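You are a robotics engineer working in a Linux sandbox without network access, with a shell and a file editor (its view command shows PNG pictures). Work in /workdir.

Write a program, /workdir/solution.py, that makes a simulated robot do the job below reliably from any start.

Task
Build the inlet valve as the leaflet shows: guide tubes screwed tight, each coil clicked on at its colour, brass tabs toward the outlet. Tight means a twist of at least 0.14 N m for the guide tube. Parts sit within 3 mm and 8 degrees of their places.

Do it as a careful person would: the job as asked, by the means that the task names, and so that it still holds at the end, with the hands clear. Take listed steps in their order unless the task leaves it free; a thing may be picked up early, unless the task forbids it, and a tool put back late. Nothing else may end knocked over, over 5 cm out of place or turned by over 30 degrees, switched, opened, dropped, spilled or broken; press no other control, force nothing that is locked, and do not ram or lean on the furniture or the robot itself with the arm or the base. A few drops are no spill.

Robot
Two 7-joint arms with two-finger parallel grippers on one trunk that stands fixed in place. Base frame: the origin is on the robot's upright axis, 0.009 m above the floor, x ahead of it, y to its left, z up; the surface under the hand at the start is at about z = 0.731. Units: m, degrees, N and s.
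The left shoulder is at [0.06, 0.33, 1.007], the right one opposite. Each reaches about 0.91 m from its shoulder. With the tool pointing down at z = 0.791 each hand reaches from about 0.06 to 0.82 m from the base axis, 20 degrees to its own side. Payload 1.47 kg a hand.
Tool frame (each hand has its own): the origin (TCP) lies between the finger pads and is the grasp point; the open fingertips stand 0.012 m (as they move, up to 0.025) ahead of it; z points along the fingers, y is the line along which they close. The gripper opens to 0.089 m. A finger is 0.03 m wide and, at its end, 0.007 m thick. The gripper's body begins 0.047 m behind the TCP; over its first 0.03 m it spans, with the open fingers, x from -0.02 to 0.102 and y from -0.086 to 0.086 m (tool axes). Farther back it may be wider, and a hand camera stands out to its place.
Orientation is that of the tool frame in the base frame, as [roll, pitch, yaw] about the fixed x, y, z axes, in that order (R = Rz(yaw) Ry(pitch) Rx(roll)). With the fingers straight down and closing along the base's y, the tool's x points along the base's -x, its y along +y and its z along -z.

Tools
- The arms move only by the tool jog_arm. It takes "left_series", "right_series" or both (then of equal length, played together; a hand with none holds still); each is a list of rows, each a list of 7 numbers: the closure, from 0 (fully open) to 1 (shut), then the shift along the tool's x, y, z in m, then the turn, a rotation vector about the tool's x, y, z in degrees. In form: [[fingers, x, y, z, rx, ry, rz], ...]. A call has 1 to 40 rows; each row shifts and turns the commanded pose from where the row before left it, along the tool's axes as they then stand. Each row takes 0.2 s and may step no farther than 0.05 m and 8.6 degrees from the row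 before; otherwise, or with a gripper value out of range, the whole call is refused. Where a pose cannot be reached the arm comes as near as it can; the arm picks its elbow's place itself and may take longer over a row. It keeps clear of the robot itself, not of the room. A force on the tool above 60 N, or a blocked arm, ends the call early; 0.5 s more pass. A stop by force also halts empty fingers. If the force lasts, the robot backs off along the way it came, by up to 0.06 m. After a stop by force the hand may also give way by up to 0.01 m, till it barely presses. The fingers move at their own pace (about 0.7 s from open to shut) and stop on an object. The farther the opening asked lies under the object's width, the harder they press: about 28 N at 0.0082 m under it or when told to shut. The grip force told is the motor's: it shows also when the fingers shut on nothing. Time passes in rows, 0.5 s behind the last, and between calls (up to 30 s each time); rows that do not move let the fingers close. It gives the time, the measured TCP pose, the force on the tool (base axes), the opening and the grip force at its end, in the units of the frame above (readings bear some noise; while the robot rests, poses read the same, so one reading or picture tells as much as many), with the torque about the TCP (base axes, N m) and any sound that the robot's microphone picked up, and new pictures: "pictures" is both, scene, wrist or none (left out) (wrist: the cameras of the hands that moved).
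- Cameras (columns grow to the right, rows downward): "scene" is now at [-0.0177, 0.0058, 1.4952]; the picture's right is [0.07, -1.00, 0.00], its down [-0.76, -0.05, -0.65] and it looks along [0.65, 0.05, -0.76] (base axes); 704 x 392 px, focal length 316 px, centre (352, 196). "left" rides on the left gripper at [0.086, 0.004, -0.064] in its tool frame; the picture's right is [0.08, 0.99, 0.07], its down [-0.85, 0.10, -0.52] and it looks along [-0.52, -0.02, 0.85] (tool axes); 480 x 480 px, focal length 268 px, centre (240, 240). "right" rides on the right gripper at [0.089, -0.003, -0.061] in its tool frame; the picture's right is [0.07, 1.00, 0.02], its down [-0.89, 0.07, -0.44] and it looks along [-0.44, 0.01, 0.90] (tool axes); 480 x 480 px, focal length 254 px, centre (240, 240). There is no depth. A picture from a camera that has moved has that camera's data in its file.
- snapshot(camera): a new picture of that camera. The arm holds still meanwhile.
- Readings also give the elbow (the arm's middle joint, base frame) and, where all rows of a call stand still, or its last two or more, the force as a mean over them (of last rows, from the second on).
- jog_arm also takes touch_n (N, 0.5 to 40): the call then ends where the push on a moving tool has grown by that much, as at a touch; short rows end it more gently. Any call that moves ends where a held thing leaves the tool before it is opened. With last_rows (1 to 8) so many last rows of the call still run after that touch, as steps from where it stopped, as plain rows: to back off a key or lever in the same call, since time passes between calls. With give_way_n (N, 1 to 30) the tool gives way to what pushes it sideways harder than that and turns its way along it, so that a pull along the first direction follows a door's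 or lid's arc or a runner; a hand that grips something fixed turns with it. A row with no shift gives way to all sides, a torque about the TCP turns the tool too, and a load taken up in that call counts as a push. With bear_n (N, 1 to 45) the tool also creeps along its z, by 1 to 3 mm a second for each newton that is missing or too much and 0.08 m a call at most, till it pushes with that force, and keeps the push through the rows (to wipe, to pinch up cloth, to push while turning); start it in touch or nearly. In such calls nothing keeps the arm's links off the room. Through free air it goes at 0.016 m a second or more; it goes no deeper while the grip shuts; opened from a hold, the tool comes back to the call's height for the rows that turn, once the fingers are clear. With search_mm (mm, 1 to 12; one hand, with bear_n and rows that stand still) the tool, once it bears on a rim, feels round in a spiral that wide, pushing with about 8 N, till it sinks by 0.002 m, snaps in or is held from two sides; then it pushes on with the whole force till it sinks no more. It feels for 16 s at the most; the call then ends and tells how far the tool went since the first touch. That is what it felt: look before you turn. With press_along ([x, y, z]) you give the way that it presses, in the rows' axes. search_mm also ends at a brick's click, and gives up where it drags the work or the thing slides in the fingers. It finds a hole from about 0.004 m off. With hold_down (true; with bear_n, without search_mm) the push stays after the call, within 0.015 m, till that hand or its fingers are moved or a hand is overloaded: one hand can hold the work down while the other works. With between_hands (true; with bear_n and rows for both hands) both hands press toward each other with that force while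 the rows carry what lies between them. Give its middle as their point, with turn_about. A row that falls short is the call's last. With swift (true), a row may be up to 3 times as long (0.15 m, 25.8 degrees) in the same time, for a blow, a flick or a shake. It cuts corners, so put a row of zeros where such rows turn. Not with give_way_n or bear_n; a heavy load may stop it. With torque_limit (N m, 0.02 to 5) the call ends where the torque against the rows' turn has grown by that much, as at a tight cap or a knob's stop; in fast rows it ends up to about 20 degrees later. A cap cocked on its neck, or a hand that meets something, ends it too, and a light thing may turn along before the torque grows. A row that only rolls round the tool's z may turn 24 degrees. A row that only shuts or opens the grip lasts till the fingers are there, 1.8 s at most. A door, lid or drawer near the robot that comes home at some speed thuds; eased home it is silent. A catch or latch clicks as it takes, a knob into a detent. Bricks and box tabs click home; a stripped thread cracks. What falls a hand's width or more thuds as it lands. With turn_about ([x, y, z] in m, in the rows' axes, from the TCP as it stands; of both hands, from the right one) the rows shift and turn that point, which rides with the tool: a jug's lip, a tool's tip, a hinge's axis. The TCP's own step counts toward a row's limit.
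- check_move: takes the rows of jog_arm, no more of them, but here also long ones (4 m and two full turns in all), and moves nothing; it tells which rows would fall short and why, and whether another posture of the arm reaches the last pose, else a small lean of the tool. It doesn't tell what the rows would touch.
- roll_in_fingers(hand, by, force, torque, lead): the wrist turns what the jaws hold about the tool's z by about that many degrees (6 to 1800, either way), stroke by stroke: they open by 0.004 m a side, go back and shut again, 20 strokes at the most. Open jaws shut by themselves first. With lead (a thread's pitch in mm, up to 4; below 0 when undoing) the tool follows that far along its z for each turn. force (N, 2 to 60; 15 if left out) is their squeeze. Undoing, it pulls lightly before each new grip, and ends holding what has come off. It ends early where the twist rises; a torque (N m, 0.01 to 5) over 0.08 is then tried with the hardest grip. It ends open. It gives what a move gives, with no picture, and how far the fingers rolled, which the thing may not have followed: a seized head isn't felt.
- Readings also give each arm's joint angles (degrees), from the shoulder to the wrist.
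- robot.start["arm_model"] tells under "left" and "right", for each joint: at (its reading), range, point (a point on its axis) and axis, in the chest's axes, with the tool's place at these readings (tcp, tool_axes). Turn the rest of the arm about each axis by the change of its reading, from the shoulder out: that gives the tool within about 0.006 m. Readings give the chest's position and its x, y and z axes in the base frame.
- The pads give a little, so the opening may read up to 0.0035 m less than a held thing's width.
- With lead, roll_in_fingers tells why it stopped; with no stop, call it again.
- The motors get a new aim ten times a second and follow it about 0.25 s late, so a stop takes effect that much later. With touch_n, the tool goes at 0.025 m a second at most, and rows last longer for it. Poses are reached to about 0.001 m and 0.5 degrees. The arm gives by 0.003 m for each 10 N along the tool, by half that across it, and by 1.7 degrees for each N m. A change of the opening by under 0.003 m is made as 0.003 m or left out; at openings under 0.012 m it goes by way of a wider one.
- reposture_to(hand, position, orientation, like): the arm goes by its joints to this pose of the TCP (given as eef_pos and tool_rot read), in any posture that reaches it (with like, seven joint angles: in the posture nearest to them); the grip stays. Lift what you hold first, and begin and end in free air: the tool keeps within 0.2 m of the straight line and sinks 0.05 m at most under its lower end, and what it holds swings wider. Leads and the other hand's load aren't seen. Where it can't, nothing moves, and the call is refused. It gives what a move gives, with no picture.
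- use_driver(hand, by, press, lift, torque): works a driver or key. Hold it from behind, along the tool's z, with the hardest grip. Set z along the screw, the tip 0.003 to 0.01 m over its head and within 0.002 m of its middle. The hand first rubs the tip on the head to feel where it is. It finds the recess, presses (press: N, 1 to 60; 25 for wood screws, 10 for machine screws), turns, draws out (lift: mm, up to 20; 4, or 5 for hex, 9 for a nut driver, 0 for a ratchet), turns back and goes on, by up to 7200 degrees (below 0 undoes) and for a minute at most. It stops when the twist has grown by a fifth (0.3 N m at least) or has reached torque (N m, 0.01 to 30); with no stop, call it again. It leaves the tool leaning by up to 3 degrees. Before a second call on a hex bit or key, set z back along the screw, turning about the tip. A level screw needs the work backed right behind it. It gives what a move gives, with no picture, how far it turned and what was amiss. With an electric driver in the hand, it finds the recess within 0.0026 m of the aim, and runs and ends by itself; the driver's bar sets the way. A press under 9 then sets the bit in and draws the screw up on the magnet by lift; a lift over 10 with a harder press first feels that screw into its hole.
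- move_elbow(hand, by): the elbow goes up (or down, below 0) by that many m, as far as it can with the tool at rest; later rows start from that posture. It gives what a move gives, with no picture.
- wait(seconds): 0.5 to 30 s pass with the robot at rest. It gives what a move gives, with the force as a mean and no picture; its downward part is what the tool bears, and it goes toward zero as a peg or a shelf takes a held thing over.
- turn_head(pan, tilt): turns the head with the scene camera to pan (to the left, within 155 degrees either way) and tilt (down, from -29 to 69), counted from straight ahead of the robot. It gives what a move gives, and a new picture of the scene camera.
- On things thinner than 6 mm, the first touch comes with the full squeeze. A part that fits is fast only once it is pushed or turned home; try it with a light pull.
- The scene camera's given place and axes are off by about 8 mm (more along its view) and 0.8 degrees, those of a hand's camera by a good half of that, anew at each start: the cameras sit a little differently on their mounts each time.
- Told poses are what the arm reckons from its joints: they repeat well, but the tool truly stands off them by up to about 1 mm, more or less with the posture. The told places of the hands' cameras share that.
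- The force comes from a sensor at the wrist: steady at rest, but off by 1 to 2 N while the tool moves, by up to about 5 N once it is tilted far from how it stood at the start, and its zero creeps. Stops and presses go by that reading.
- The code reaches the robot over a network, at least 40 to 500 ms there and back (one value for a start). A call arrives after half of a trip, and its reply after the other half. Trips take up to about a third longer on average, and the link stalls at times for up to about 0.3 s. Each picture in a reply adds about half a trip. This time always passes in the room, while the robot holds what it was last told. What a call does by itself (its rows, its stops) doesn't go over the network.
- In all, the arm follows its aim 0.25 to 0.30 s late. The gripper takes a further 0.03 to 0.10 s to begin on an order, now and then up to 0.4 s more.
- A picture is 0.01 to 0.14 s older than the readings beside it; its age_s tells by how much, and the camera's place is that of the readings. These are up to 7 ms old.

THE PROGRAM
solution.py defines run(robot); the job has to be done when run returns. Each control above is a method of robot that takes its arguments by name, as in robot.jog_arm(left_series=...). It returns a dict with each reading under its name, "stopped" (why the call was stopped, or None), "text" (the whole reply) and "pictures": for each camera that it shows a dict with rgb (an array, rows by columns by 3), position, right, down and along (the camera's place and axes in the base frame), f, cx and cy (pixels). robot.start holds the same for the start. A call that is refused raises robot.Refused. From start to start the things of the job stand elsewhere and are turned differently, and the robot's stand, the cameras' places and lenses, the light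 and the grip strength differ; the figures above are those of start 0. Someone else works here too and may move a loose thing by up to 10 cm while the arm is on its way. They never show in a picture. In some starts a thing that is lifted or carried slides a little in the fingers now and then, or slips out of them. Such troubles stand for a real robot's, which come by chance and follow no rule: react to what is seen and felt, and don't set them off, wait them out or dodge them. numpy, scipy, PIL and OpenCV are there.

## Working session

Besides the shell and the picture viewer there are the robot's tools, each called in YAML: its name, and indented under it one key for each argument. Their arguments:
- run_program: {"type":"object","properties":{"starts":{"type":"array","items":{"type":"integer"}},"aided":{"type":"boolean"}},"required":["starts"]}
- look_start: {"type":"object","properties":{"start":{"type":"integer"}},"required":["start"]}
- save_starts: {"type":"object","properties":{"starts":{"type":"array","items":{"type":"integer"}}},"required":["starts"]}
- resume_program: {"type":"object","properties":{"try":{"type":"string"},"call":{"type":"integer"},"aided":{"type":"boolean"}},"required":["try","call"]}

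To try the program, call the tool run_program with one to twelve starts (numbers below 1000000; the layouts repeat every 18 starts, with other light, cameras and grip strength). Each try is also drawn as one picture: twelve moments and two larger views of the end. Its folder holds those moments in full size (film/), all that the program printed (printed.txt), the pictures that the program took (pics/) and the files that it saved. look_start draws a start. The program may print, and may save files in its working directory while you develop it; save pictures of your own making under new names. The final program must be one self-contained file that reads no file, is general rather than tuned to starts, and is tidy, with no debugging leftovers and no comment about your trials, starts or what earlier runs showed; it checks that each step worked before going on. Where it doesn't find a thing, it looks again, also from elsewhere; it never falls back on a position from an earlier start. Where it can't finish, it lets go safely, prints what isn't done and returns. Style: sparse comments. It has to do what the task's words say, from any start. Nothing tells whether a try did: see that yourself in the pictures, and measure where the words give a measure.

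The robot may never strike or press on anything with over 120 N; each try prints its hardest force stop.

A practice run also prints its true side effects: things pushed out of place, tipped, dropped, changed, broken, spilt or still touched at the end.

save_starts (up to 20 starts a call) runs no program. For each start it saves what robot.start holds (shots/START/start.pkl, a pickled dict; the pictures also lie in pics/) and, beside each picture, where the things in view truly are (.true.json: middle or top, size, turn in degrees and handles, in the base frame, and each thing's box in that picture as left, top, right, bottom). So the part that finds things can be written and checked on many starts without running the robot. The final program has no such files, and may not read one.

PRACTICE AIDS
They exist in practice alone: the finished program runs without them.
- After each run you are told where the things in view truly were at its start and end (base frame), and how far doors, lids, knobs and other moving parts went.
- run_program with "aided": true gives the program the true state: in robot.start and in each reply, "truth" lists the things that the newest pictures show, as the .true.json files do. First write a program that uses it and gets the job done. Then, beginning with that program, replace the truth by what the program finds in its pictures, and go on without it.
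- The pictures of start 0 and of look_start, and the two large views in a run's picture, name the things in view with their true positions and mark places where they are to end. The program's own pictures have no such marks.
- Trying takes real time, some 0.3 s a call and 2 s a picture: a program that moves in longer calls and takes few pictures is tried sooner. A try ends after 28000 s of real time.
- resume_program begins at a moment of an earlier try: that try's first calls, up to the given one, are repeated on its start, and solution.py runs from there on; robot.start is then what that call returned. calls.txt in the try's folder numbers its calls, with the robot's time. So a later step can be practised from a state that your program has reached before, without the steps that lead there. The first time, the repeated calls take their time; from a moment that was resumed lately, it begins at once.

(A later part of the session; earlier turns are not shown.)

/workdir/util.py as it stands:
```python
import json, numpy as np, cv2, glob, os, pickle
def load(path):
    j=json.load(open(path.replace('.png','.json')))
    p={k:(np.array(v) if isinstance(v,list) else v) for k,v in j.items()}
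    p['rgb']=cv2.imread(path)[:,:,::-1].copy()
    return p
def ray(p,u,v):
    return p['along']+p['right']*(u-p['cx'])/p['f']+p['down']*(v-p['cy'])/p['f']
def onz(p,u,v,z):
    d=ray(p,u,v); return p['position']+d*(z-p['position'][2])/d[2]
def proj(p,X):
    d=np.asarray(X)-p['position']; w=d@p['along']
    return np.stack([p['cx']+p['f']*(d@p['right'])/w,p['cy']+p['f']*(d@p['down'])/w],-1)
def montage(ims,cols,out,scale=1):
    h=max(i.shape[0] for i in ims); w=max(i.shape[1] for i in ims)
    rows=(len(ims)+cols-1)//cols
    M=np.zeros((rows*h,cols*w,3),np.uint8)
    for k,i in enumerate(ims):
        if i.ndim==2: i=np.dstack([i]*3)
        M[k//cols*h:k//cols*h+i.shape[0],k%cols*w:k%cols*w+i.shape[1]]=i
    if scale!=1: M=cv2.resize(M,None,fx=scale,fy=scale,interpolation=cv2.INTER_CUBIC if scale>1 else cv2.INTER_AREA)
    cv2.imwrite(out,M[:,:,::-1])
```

```bash
cd /workdir; head -c 6000 runs/003_start5/printed.txt; ls runs/003_start5 runs/003_start5/pics; cat runs/003_start5/calls.txt | head; python3 -c "
from util import *
fs=sorted(glob.glob('runs/003_start5/pics/*right.png'))
print(fs)
ims=[load(f)['rgb'][::-1,::-1] for f in fs]
montage(ims[1:5],2,'pics/a.png',2)
montage(ims[5:9],2,'pics/b.png',2)
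"
```

```text
[-0.88979597 -0.06567542  0.45160809]
right go [ 0.6 -0.2  1. ] err [ 0.3 -0.8  0.4] [179.8, 59.8, -176.4] [92.2, -23.4, -76.6, 133.4, -119.1, 25.1, -72.7] F [-0.5, 0.3, 1.3] w 0.0888 t 2.3
right go [0.9177 0.1077 1.0101] err [-70.1 -64.1  -3.5] [-179.8, 52.2, -175.7] [29.1, 68.5, -1.7, 26.8, -29.3, 39.3, -139.9] F [-0.5, 0.7, 0.5] w 0.0888 t 6.0
t: 6.0
left_eef_pos: [0.3696, 0.5841, 1.0219]
left_tool_rot: [-180.0, 0.0, -180.0]
left_contact_force: [-0.1, 0.1, -0.1]
left_torque: [-0.01, -0.01, 0.0]
left_grip_width: 0.0888
left_grasp_force: 0.1
left_joint angles: [-42.6, -15.0, 2.9, 123.4, 0.8, 71.5, 139.9]
left_elbow: [0.043, 0.3109, 1.304]
right_eef_pos: [0.8476, 0.0436, 1.0066]
right_tool_rot: [-179.8, 52.2, -175.7]
right_contact_force: [-0.5, 0.7, 0.5]
right_torque: [-0.05, 0.06, -0.06]
right_grip_width: 0.0888
right_grasp_force: 0.1
right_joint angles: [29.1, 68.5, -1.7, 26.8, -29.3, 39.3, -139.9]
right_elbow: [0.3161, -0.189, 1.066]
right hand out of reach, approached as far as the arm can: row 10 (row 10: the arm is stretched; short by 0.022 m and 0.0 degrees)
right joints allow a turn about the tool's z of: [320.0, -30.0]
chest position: [-0.0, 0.0002, 1.0069]
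chest axes: [[1.0, 0.0, 0.0], [0.0, 1.0, 0.0], [0.0, 0.0, 1.0]]
head pan, tilt: [-2.3, 49.3]
{'stopped': None, 't': 6.0, 'left_eef_pos': [0.3696, 0.5841, 1.0219], 'left_tool_rot': [-180.0, 0.0, -180.0], 'left_contact_force': [-0.1, 0.1, -0.1], 'left_torque': [-0.01, -0.01, 0.0], 'left_grip_width': 0.0888, 'left_grasp_force': 0.1, 'left_joint angles': [-42.6, -15.0, 2.9, 123.4, 0.8, 71.5, 139.9], 'left_elbow': [0.043, 0.3109, 1.304], 'right_eef_pos': [0.8476, 0.0436, 1.0066], 'right_tool_rot': [-179.8, 52.2, -175.7], 'right_contact_force': [-0.5, 0.7, 0.5], 'right_torque': [-0.05, 0.06, -0.06], 'right_grip_width': 0.0888, 'right_grasp_force': 0.1, 'right_joint angles': [29.1, 68.5, -1.7, 26.8, -29.3, 39.3, -139.9], 'right_elbow': [0.3161, -0.189, 1.066], 'right hand out of reach, approached as far as the arm can': 'row 10 (row 10: the arm is stretched; short by 0.022 m and 0.0 degrees)', "right joints allow a turn about the tool's z of": [320.0, -30.0], 'chest position': [-0.0, 0.0002, 1.0069], 'chest axes': [[1.0, 0.0, 0.0], [0.0, 1.0, 0.0], [0.0, 0.0, 1.0]], 'head pan, tilt': [-2.3, 49.3], 'truth': [{'name': 'inlet valve body', 'centre': [0.636, 0.025, 0.758], 'size': [0.174, 0.143, 0.048], 'yaw': -107.0, 'tilt': 0, 'foot_top_z': [0.734, 0.782]}, {'name': 'diaphragm', 'centre': [0.603, 0.295, 0.748], 'size': [0.026, 0.026, 0.019], 'yaw': 166.0, 'tilt': 0, 'foot_top_z': [0.738, 0.757]}, {'name': 'plunger', 'centre': [0.581, 0.272, 0.752], 'size': [0.009, 0.009, 0.029], 'yaw': -164.0, 'tilt': 0, 'foot_top_z': [0.738, 0.767]}, {'name': 'filter screen', 'centre': [0.578, 0.21, 0.75], 'size': [0.02, 0.02, 0.025], 'yaw': -25.0, 'tilt': 0, 'foot_top_z': [0.738, 0.762]}, {'name': 'diaphragm', 'centre': [0.587, -0.186, 0.748], 'size': [0.026, 0.026, 0.019], 'yaw': -33.0, 'tilt':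 0, 'foot_top_z': [0.738, 0.757]}, {'name': 'filter screen', 'centre': [0.604, -0.299, 0.75], 'size': [0.02, 0.02, 0.025], 'yaw': 91.0, 'tilt': 0, 'foot_top_z': [0.738, 0.762]}, {'name': 'guide tube', 'centre': [0.677, 0.283, 0.767], 'size': [0.047, 0.047, 0.057], 'yaw': 118.0, 'tilt': 0, 'foot_top_z': [0.738, 0.795]}, {'name': 'red coil', 'centre': [0.675, 0.195, 0.753], 'size': [0.033, 0.048, 0.031], 'yaw': 62.0, 'tilt': 0, 'foot_top_z': [0.738, 0.769]}, {'name': 'guide tube', 'centre': [0.663, -0.173, 0.767], 'size': [0.047, 0.047, 0.057], 'yaw': -121.0, 'tilt': 0, 'foot_top_z': [0.738, 0.795]}, {'name': 'blue coil', 'centre': [0.658, -0.299, 0.753], 'size': [0.033, 0.048, 0.031], 'yaw': 29.0, 'tilt': 0, 'foot_top_z': [0.738, 0.769]}, {'name': 'valve leaflet', 'centre': [0.934, -0.044, 0.865], 'size': [0.414, 0.19, 0.262], 'yaw': -86.0, 'tilt': 0, 'foot_top_z': [0.734, 0.995]}, {'name': 'white parts tray', 'centre': [0.64, 0.255, 0.741], 'size': [0.205, 0.184, 0.014], 'yaw': -87.0, 'tilt': 0, 'foot_top_z': [0.734, 0.748]}]}
right go [0.9254 0.0027 1.0101] err [-75.9  37.4  -1.5] [-179.9, 52.3, -175.7] [31.4, 68.9, -12.2, 26.5, -16.9, 38.4, -143.5] F [-0.2, 0.3, 0.9] w 0.0888 t 7.2
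right go [ 0.9332 -0.1023  1.0101] err [-68.8 113.2  -1.8] [-179.9, 51.8, -175.7] [27.9, 71.8, -10.3, 21.0, -14.9, 40.1, -147.9] F [-0.5, 0.5, 1.2] w 0.0888 t 8.6
right go [ 0.9409 -0.2073  1.0101] err [-18.5  45.5  -1.1] [179.8, 50.6, -176.2] [11.0, 71.1, 5.3, 22.3, -16.5, 37.0, -164.9] F [-0.5, -0.2, 1.2] w 0.0888 t 10.7
right go [0.8517 0.1047 0.8773] err [  55.1 -217.2  106.9] [180.0, 47.8, -176.0] [17.2, 70.8, -5.5, 25.1, -7.9, 37.6, -162.2] F [-0.3, 0.4, 1.3] w 0.0888 t 12.2
right go [ 8.595e-01 -3.000e-04  8.773e-01] err [ 28.9 -75.5  71.5] [179.8, 43.8, -176.1] [21.9, 71.8, -12.2, 26.8, -1.5, 39.6, -160.7] F [-0.4, 0.6, 1.0] w 0.0888 t 13.6
right go [ 0.8672 -0.1053  0.8773] err [ 0.6 -0.2 -0. ] [179.8, 35.2, -176.2] [20.6, 65.6, -8.9, 44.7, -1.1, 35.7, -163.8] F [-0.8, 0.0, 1.0] w 0.0888 t 15.3
right go [ 0.875  -0.2103  0.8773] err [ 0.   1.2 -1.4] [179.9, 34.7, -176.1] [8.2, 59.2, 1.1, 56.0, -6.8, 30.4, -170.7] F [-0.4, 0.3, 0.8] w 0.0888 t 17.6
right go [0.6  0.   0.95] err [-0.3 -1.6 -0.5] [-179.7, 0.2, -179.9] [24.0, 33.9, 10.8, 73.5, -6.6, 73.2, -145.1] F [-0.4, 0.2, 0.0] w 0.0888 t 21.0
right go [0.66  0.025 0.85 ] err [0.3 0.9 2.4] [180.0, 0.1, -179.9] [25.9, 56.1, 10.0, 51.8, -8.7, 72.7, -146.1] F [-0.5, 0.4, 1.0] w 0.0888 t 22.4
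right go [0.62  0.025 0.82 ] err [-1.5 -0.9 -2. ] [180.0, 0.0, -179.9] [26.9, 47.2, 8.2, 73.0, -6.9, 60.3, -144.1] F [0.1, -0.2, -0.1] w 0.0888 t 23.7
right go [0.7   0.025 0.82 ] err [-10.5  -1.4  -0.7] [179.5, 0.2, 179.8] [27.6, 69.9, 5.6, 31.8, -5.1, 78.0, -149.2] F [-0.3, -0.4, 0.8] w 0.0888 t 25.4
right go [0.636 0.025 0.83 ] err [ 7.8 -1.7 -1. ] [179.9, -0.3, -127.7] [-0.7, 86.2, 96.4, 57.3, -90.1, 97.7, -175.5] F [-0.1, -0.1, 0.1] w 0.0888 t 28.1
right go [0.636 0.025 0.83 ] err [ 7.2 -0.6 -1.4] [179.8, -0.2, -127.7] [-0.7, 86.2, runs/003_start5:
calls.txt
film
film.png
pics
printed.txt
solution.py

runs/003_start5/pics:
000_left.json
000_left.png
000_right.json
000_right.png
000_scene.json
000_scene.png
002_right.json
002_right.png
004_right.json
004_right.png
005_right.json
005_right.png
006_right.json
006_right.png
007_right.json
007_right.png
009_right.json
009_right.png
010_right.json
010_right.png
011_right.json
011_right.png
014_right.json
014_right.png
015_right.json
015_right.png
017_right.json
017_right.png
018_right.json
018_right.png
019_right.json
019_right.png
021_right.json
021_right.png
022_right.json
022_right.png
023_right.json
023_right.png
024_right.json
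024_right.png
026_right.json
026_right.png
027_right.json
027_right.png
028_right.json
028_right.png
1 2.3 s jog_arm
2 6.0 s jog_arm
3 7.2 s jog_arm
4 8.6 s jog_arm
5 10.7 s jog_arm
6 12.2 s jog_arm
7 13.6 s jog_arm
8 15.3 s jog_arm
9 17.6 s jog_arm
10 21.0 s jog_arm
['runs/003_start5/pics/000_right.png', 'runs/003_start5/pics/002_right.png', 'runs/003_start5/pics/004_right.png', 'runs/003_start5/pics/005_right.png', 'runs/003_start5/pics/006_right.png', 'runs/003_start5/pics/007_right.png', 'runs/003_start5/pics/009_right.png', 'runs/003_start5/pics/010_right.png', 'runs/003_start5/pics/011_right.png', 'runs/003_start5/pics/014_right.png', 'runs/003_start5/pics/015_right.png', 'runs/003_start5/pics/017_right.png', 'runs/003_start5/pics/018_right.png', 'runs/003_start5/pics/019_right.png', 'runs/003_start5/pics/021_right.png', 'runs/003_start5/pics/022_right.png', 'runs/003_start5/pics/023_right.png', 'runs/003_start5/pics/024_right.png', 'runs/003_start5/pics/026_right.png', 'runs/003_start5/pics/027_right.png', 'runs/003_start5/pics/028_right.png']
```

View /workdir/pics/a.png

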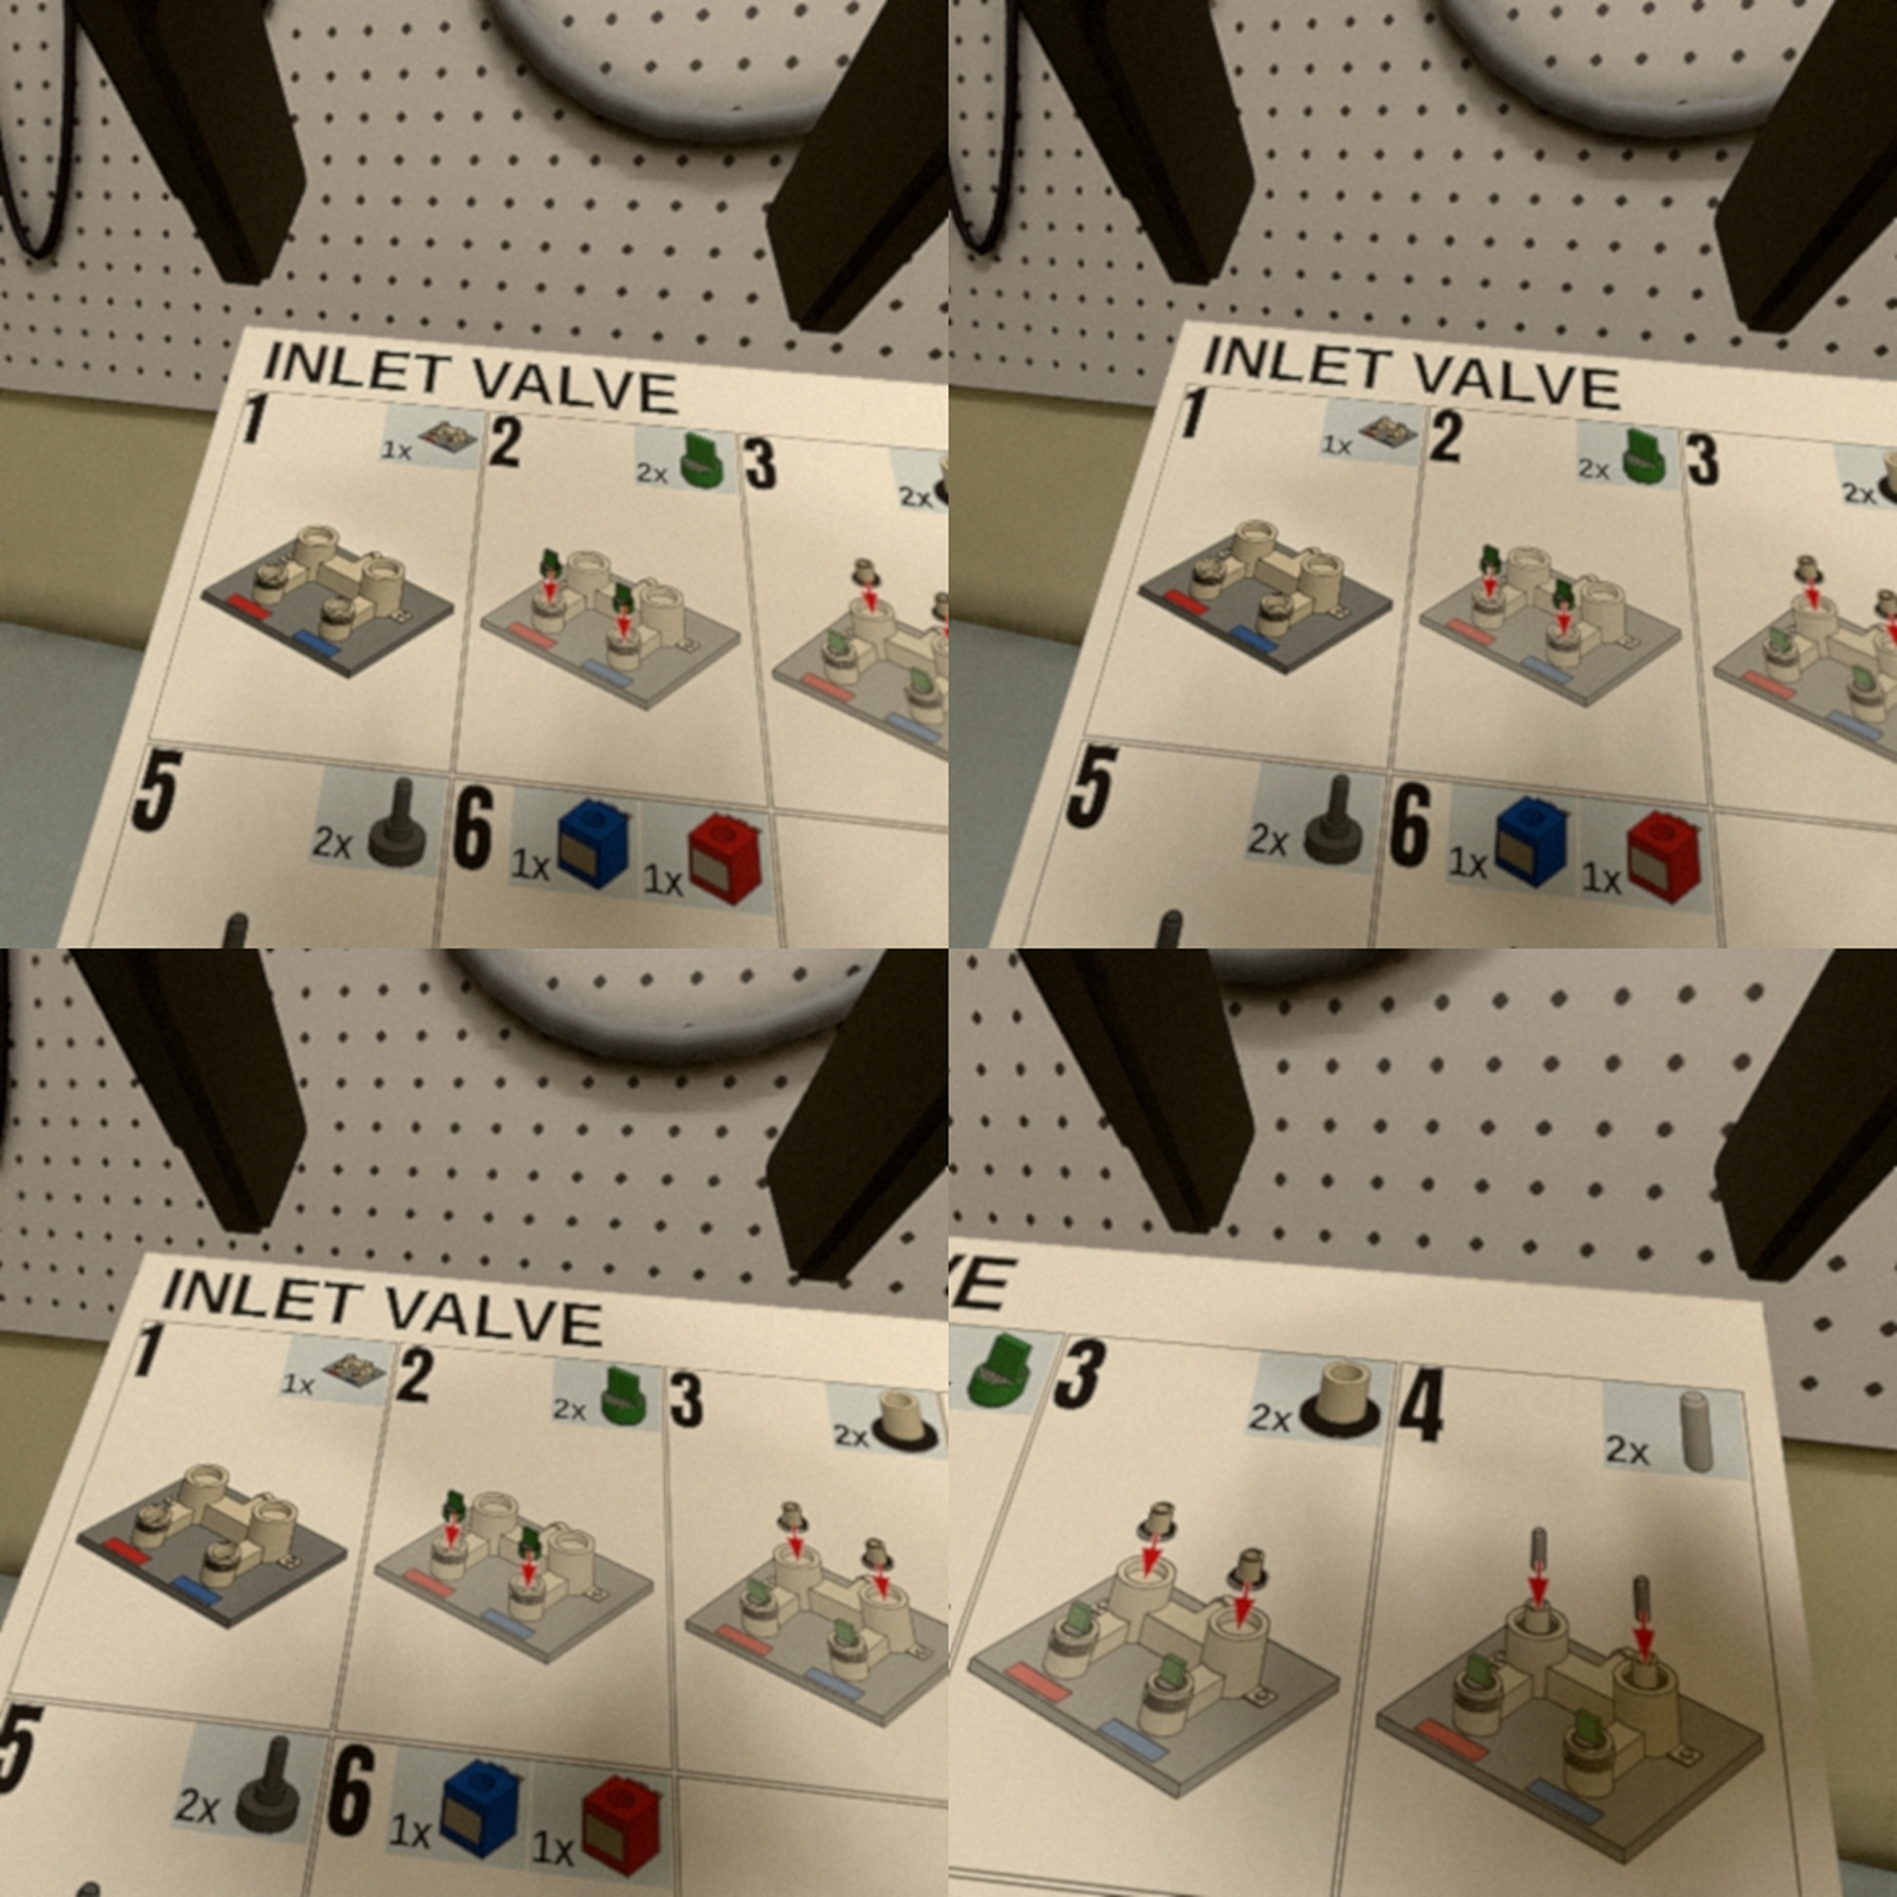

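View /workdir/pics/b.png

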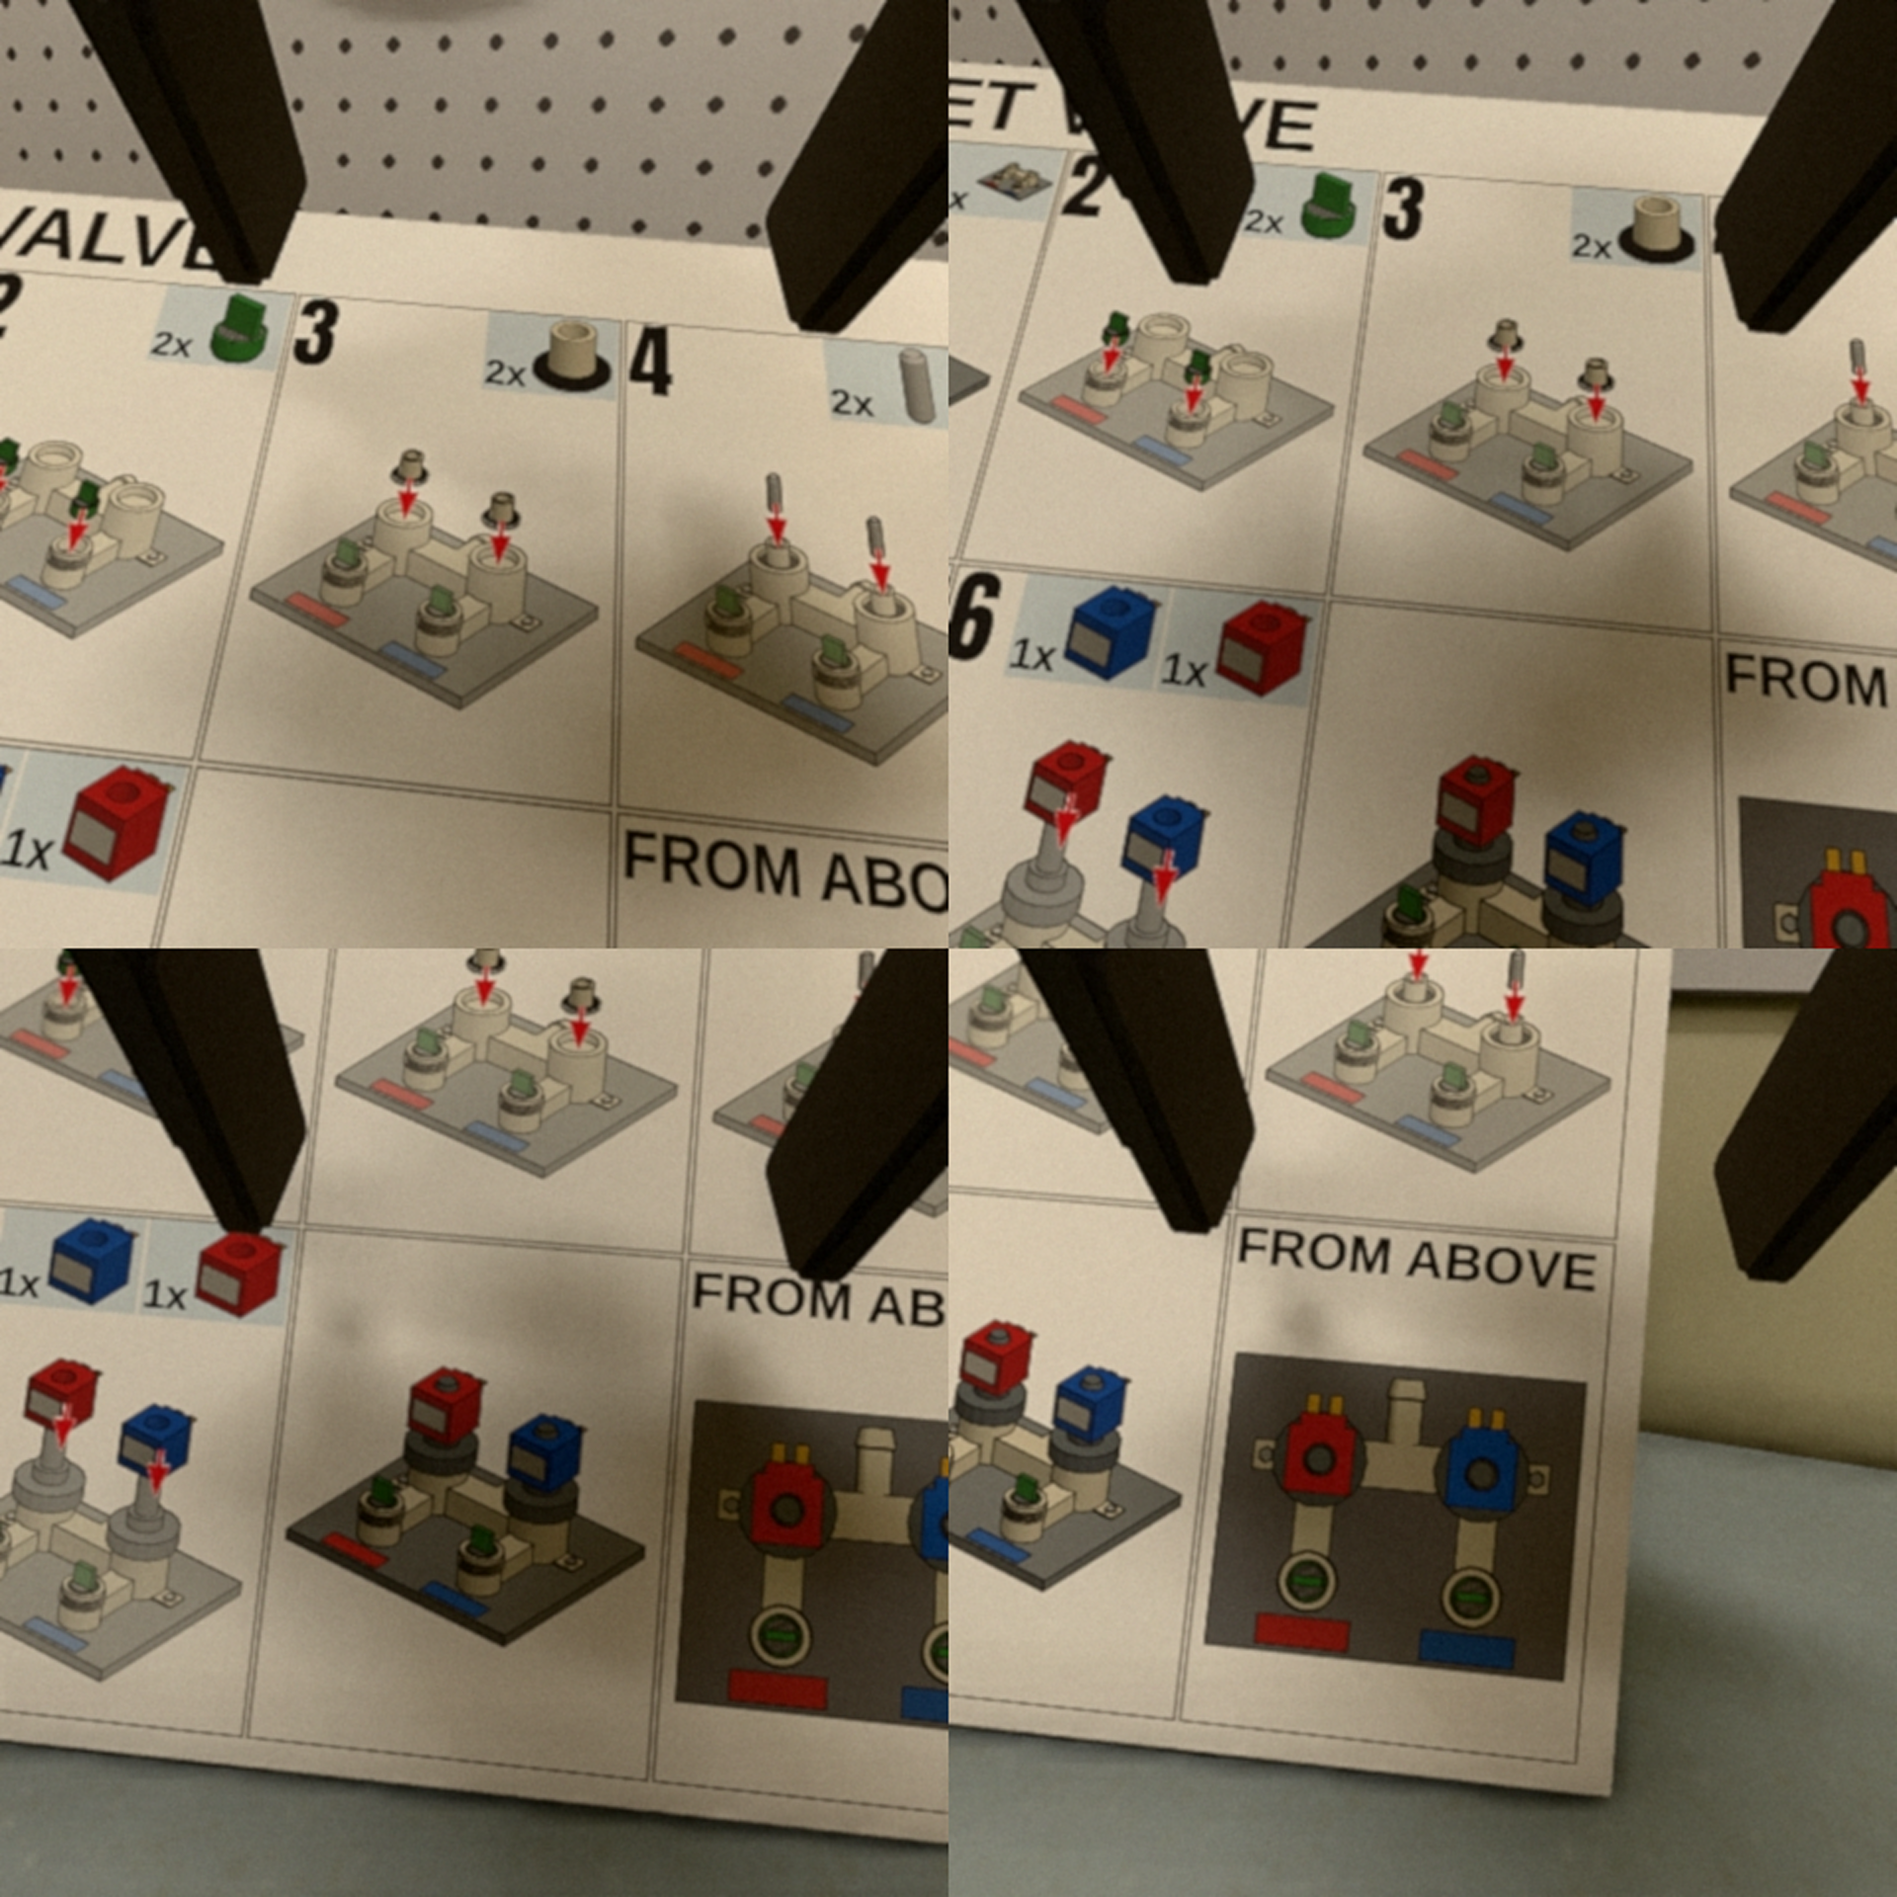

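```bash
cd /workdir; python3 -c "
from util import *
fs=sorted(glob.glob('runs/003_start5/pics/*right.png'))
ims=[load(f)['rgb'][::-1,::-1] for f in fs]
montage(ims[9:13],2,'pics/a.png',2)
montage([ims[i] for i in (14,15,16,17,19,20)],3,'pics/b.png',1.4)
"
```

```text
(no output)
```

View /workdir/pics/a.png

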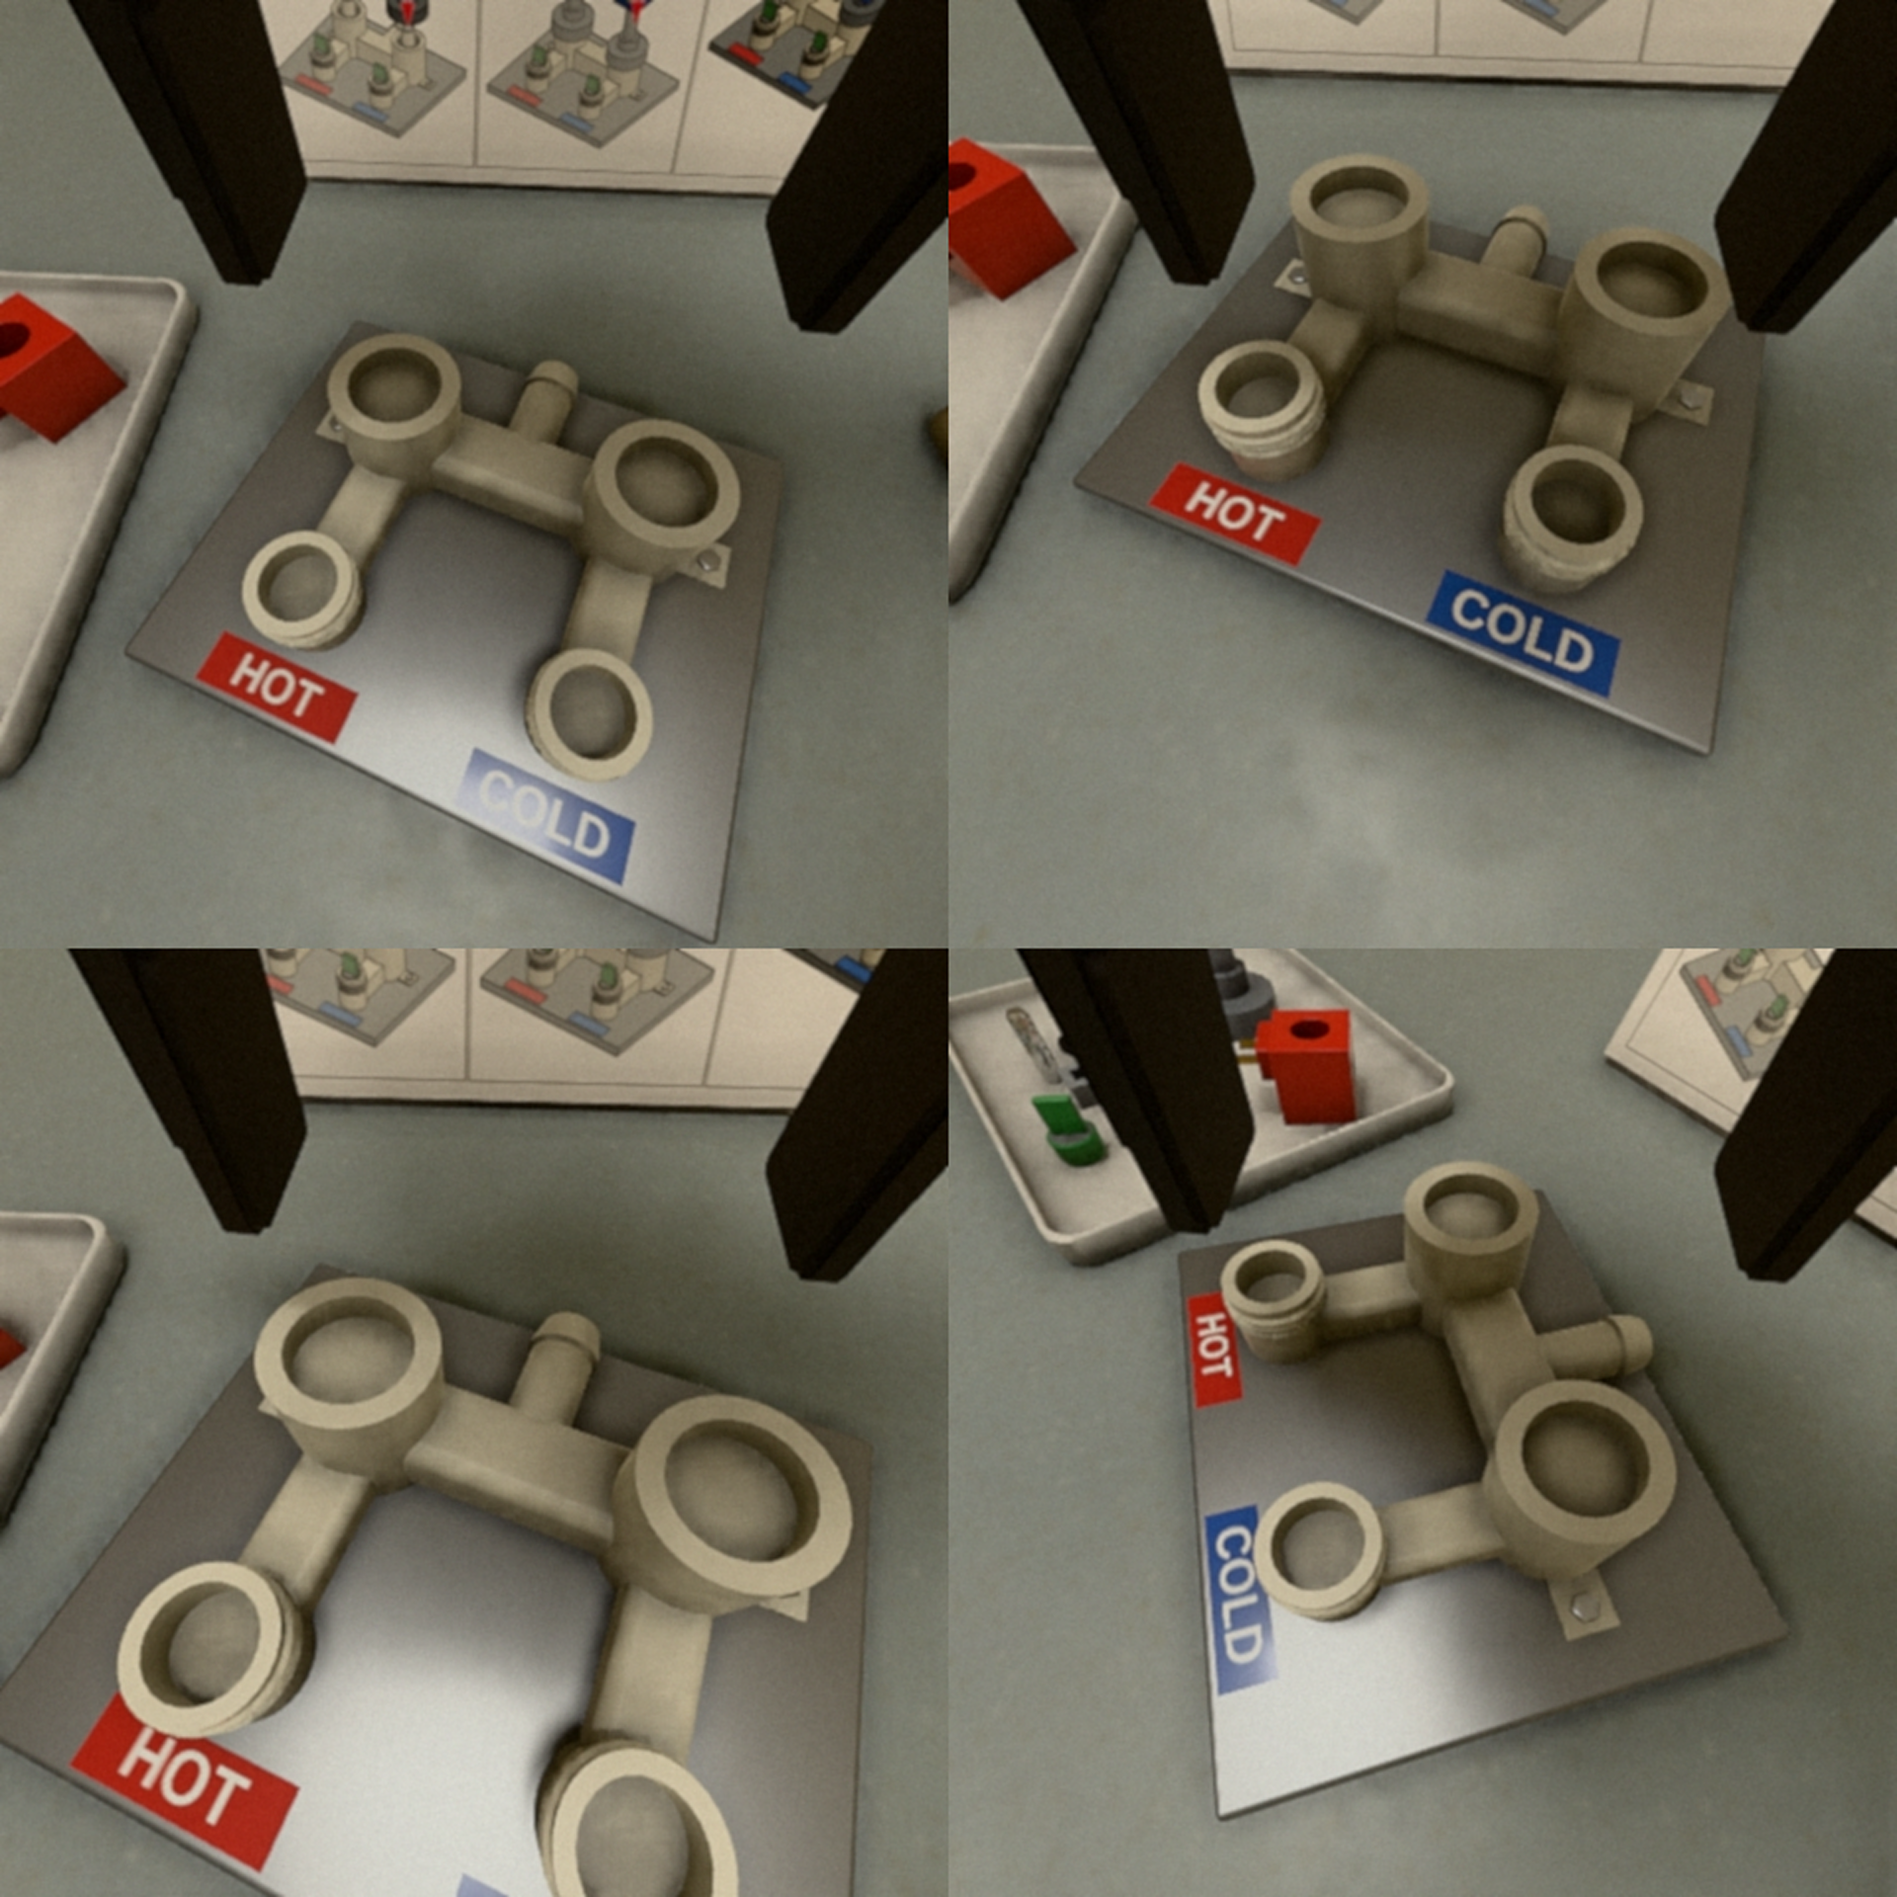

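View /workdir/pics/b.png

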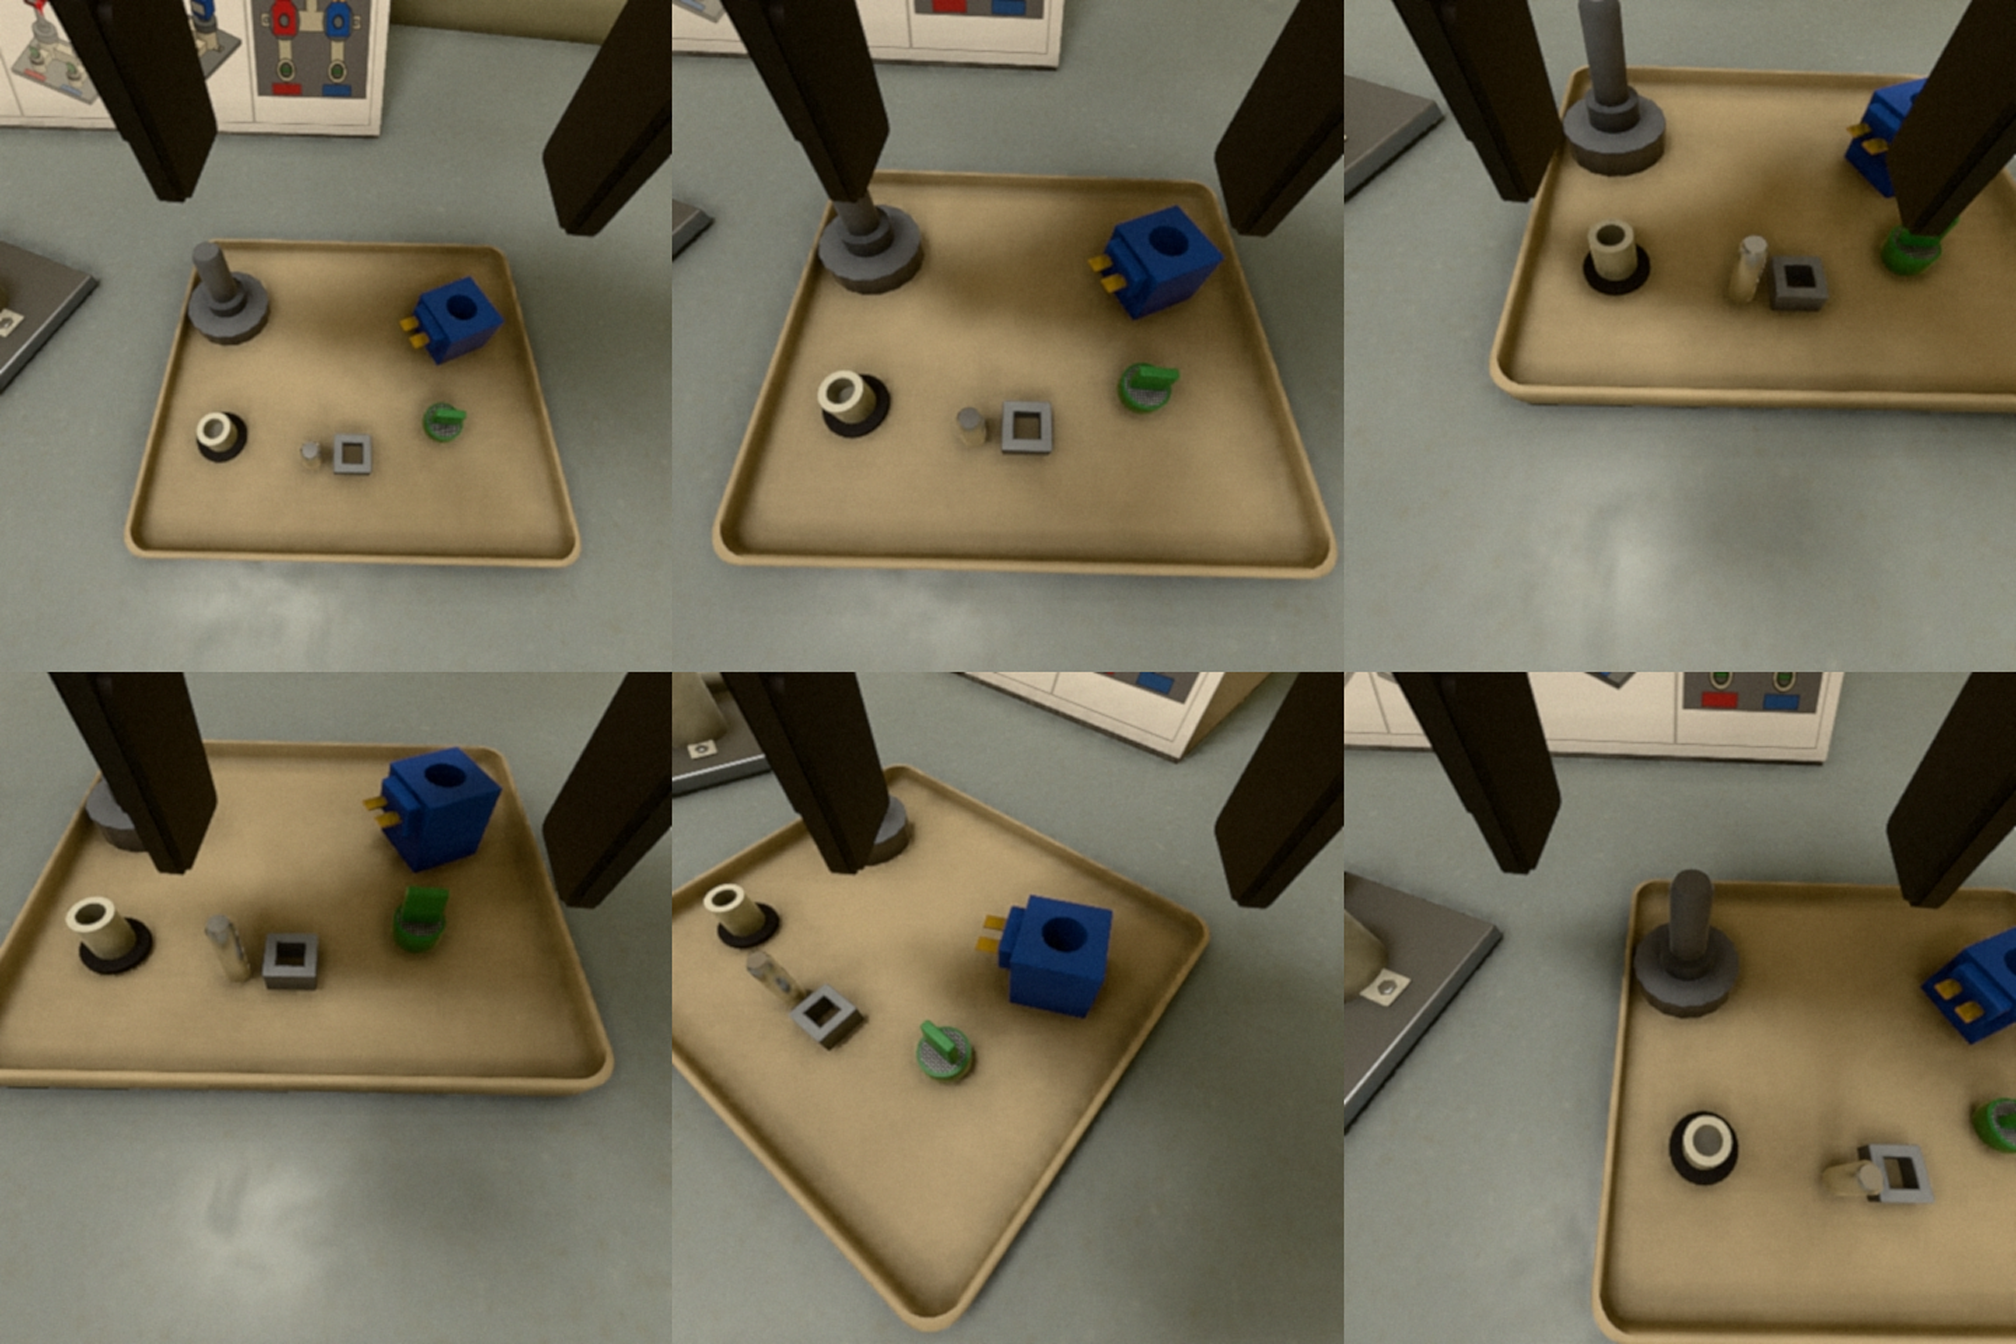

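save_starts:
  starts: [18,19,20,21,22,23,36,37,38,39,40,41,54,57,59,72,75,77,90,93]

```text
shots/18: start.pkl, pics/000_scene.true.json, pics/000_right.true.json, pics/000_left.true.json
shots/19: start.pkl, pics/000_scene.true.json, pics/000_right.true.json, pics/000_left.true.json
shots/20: start.pkl, pics/000_scene.true.json, pics/000_right.true.json, pics/000_left.true.json
shots/21: start.pkl, pics/000_scene.true.json, pics/000_right.true.json, pics/000_left.true.json
shots/22: start.pkl, pics/000_scene.true.json, pics/000_right.true.json, pics/000_left.true.json
shots/23: start.pkl, pics/000_scene.true.json, pics/000_right.true.json, pics/000_left.true.json
shots/36: start.pkl, pics/000_scene.true.json, pics/000_right.true.json, pics/000_left.true.json
shots/37: start.pkl, pics/000_scene.true.json, pics/000_right.true.json, pics/000_left.true.json
shots/38: start.pkl, pics/000_scene.true.json, pics/000_right.true.json, pics/000_left.true.json
shots/39: start.pkl, pics/000_scene.true.json, pics/000_right.true.json, pics/000_left.true.json
shots/40: start.pkl, pics/000_scene.true.json, pics/000_right.true.json, pics/000_left.true.json
shots/41: start.pkl, pics/000_scene.true.json, pics/000_right.true.json, pics/000_left.true.json
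shots/54: start.pkl, pics/000_scene.true.json, pics/000_right.true.json, pics/000_left.true.json
shots/57: start.pkl, pics/000_scene.true.json, pics/000_right.true.json, pics/000_left.true.json
shots/59: start.pkl, pics/000_scene.true.json, pics/000_right.true.json, pics/000_left.true.json
shots/72: start.pkl, pics/000_scene.true.json, pics/000_right.true.json, pics/000_left.true.json
shots/75: start.pkl, pics/000_scene.true.json, pics/000_right.true.json, pics/000_left.true.json
shots/77: start.pkl, pics/000_scene.true.json, pics/000_right.true.json, pics/000_left.true.json
shots/90: start.pkl, pics/000_scene.true.json, pics/000_right.true.json, pics/000_left.true.json
shots/93: start.pkl, pics/000_scene.true.json, pics/000_right.true.json, pics/000_left.true.json
```

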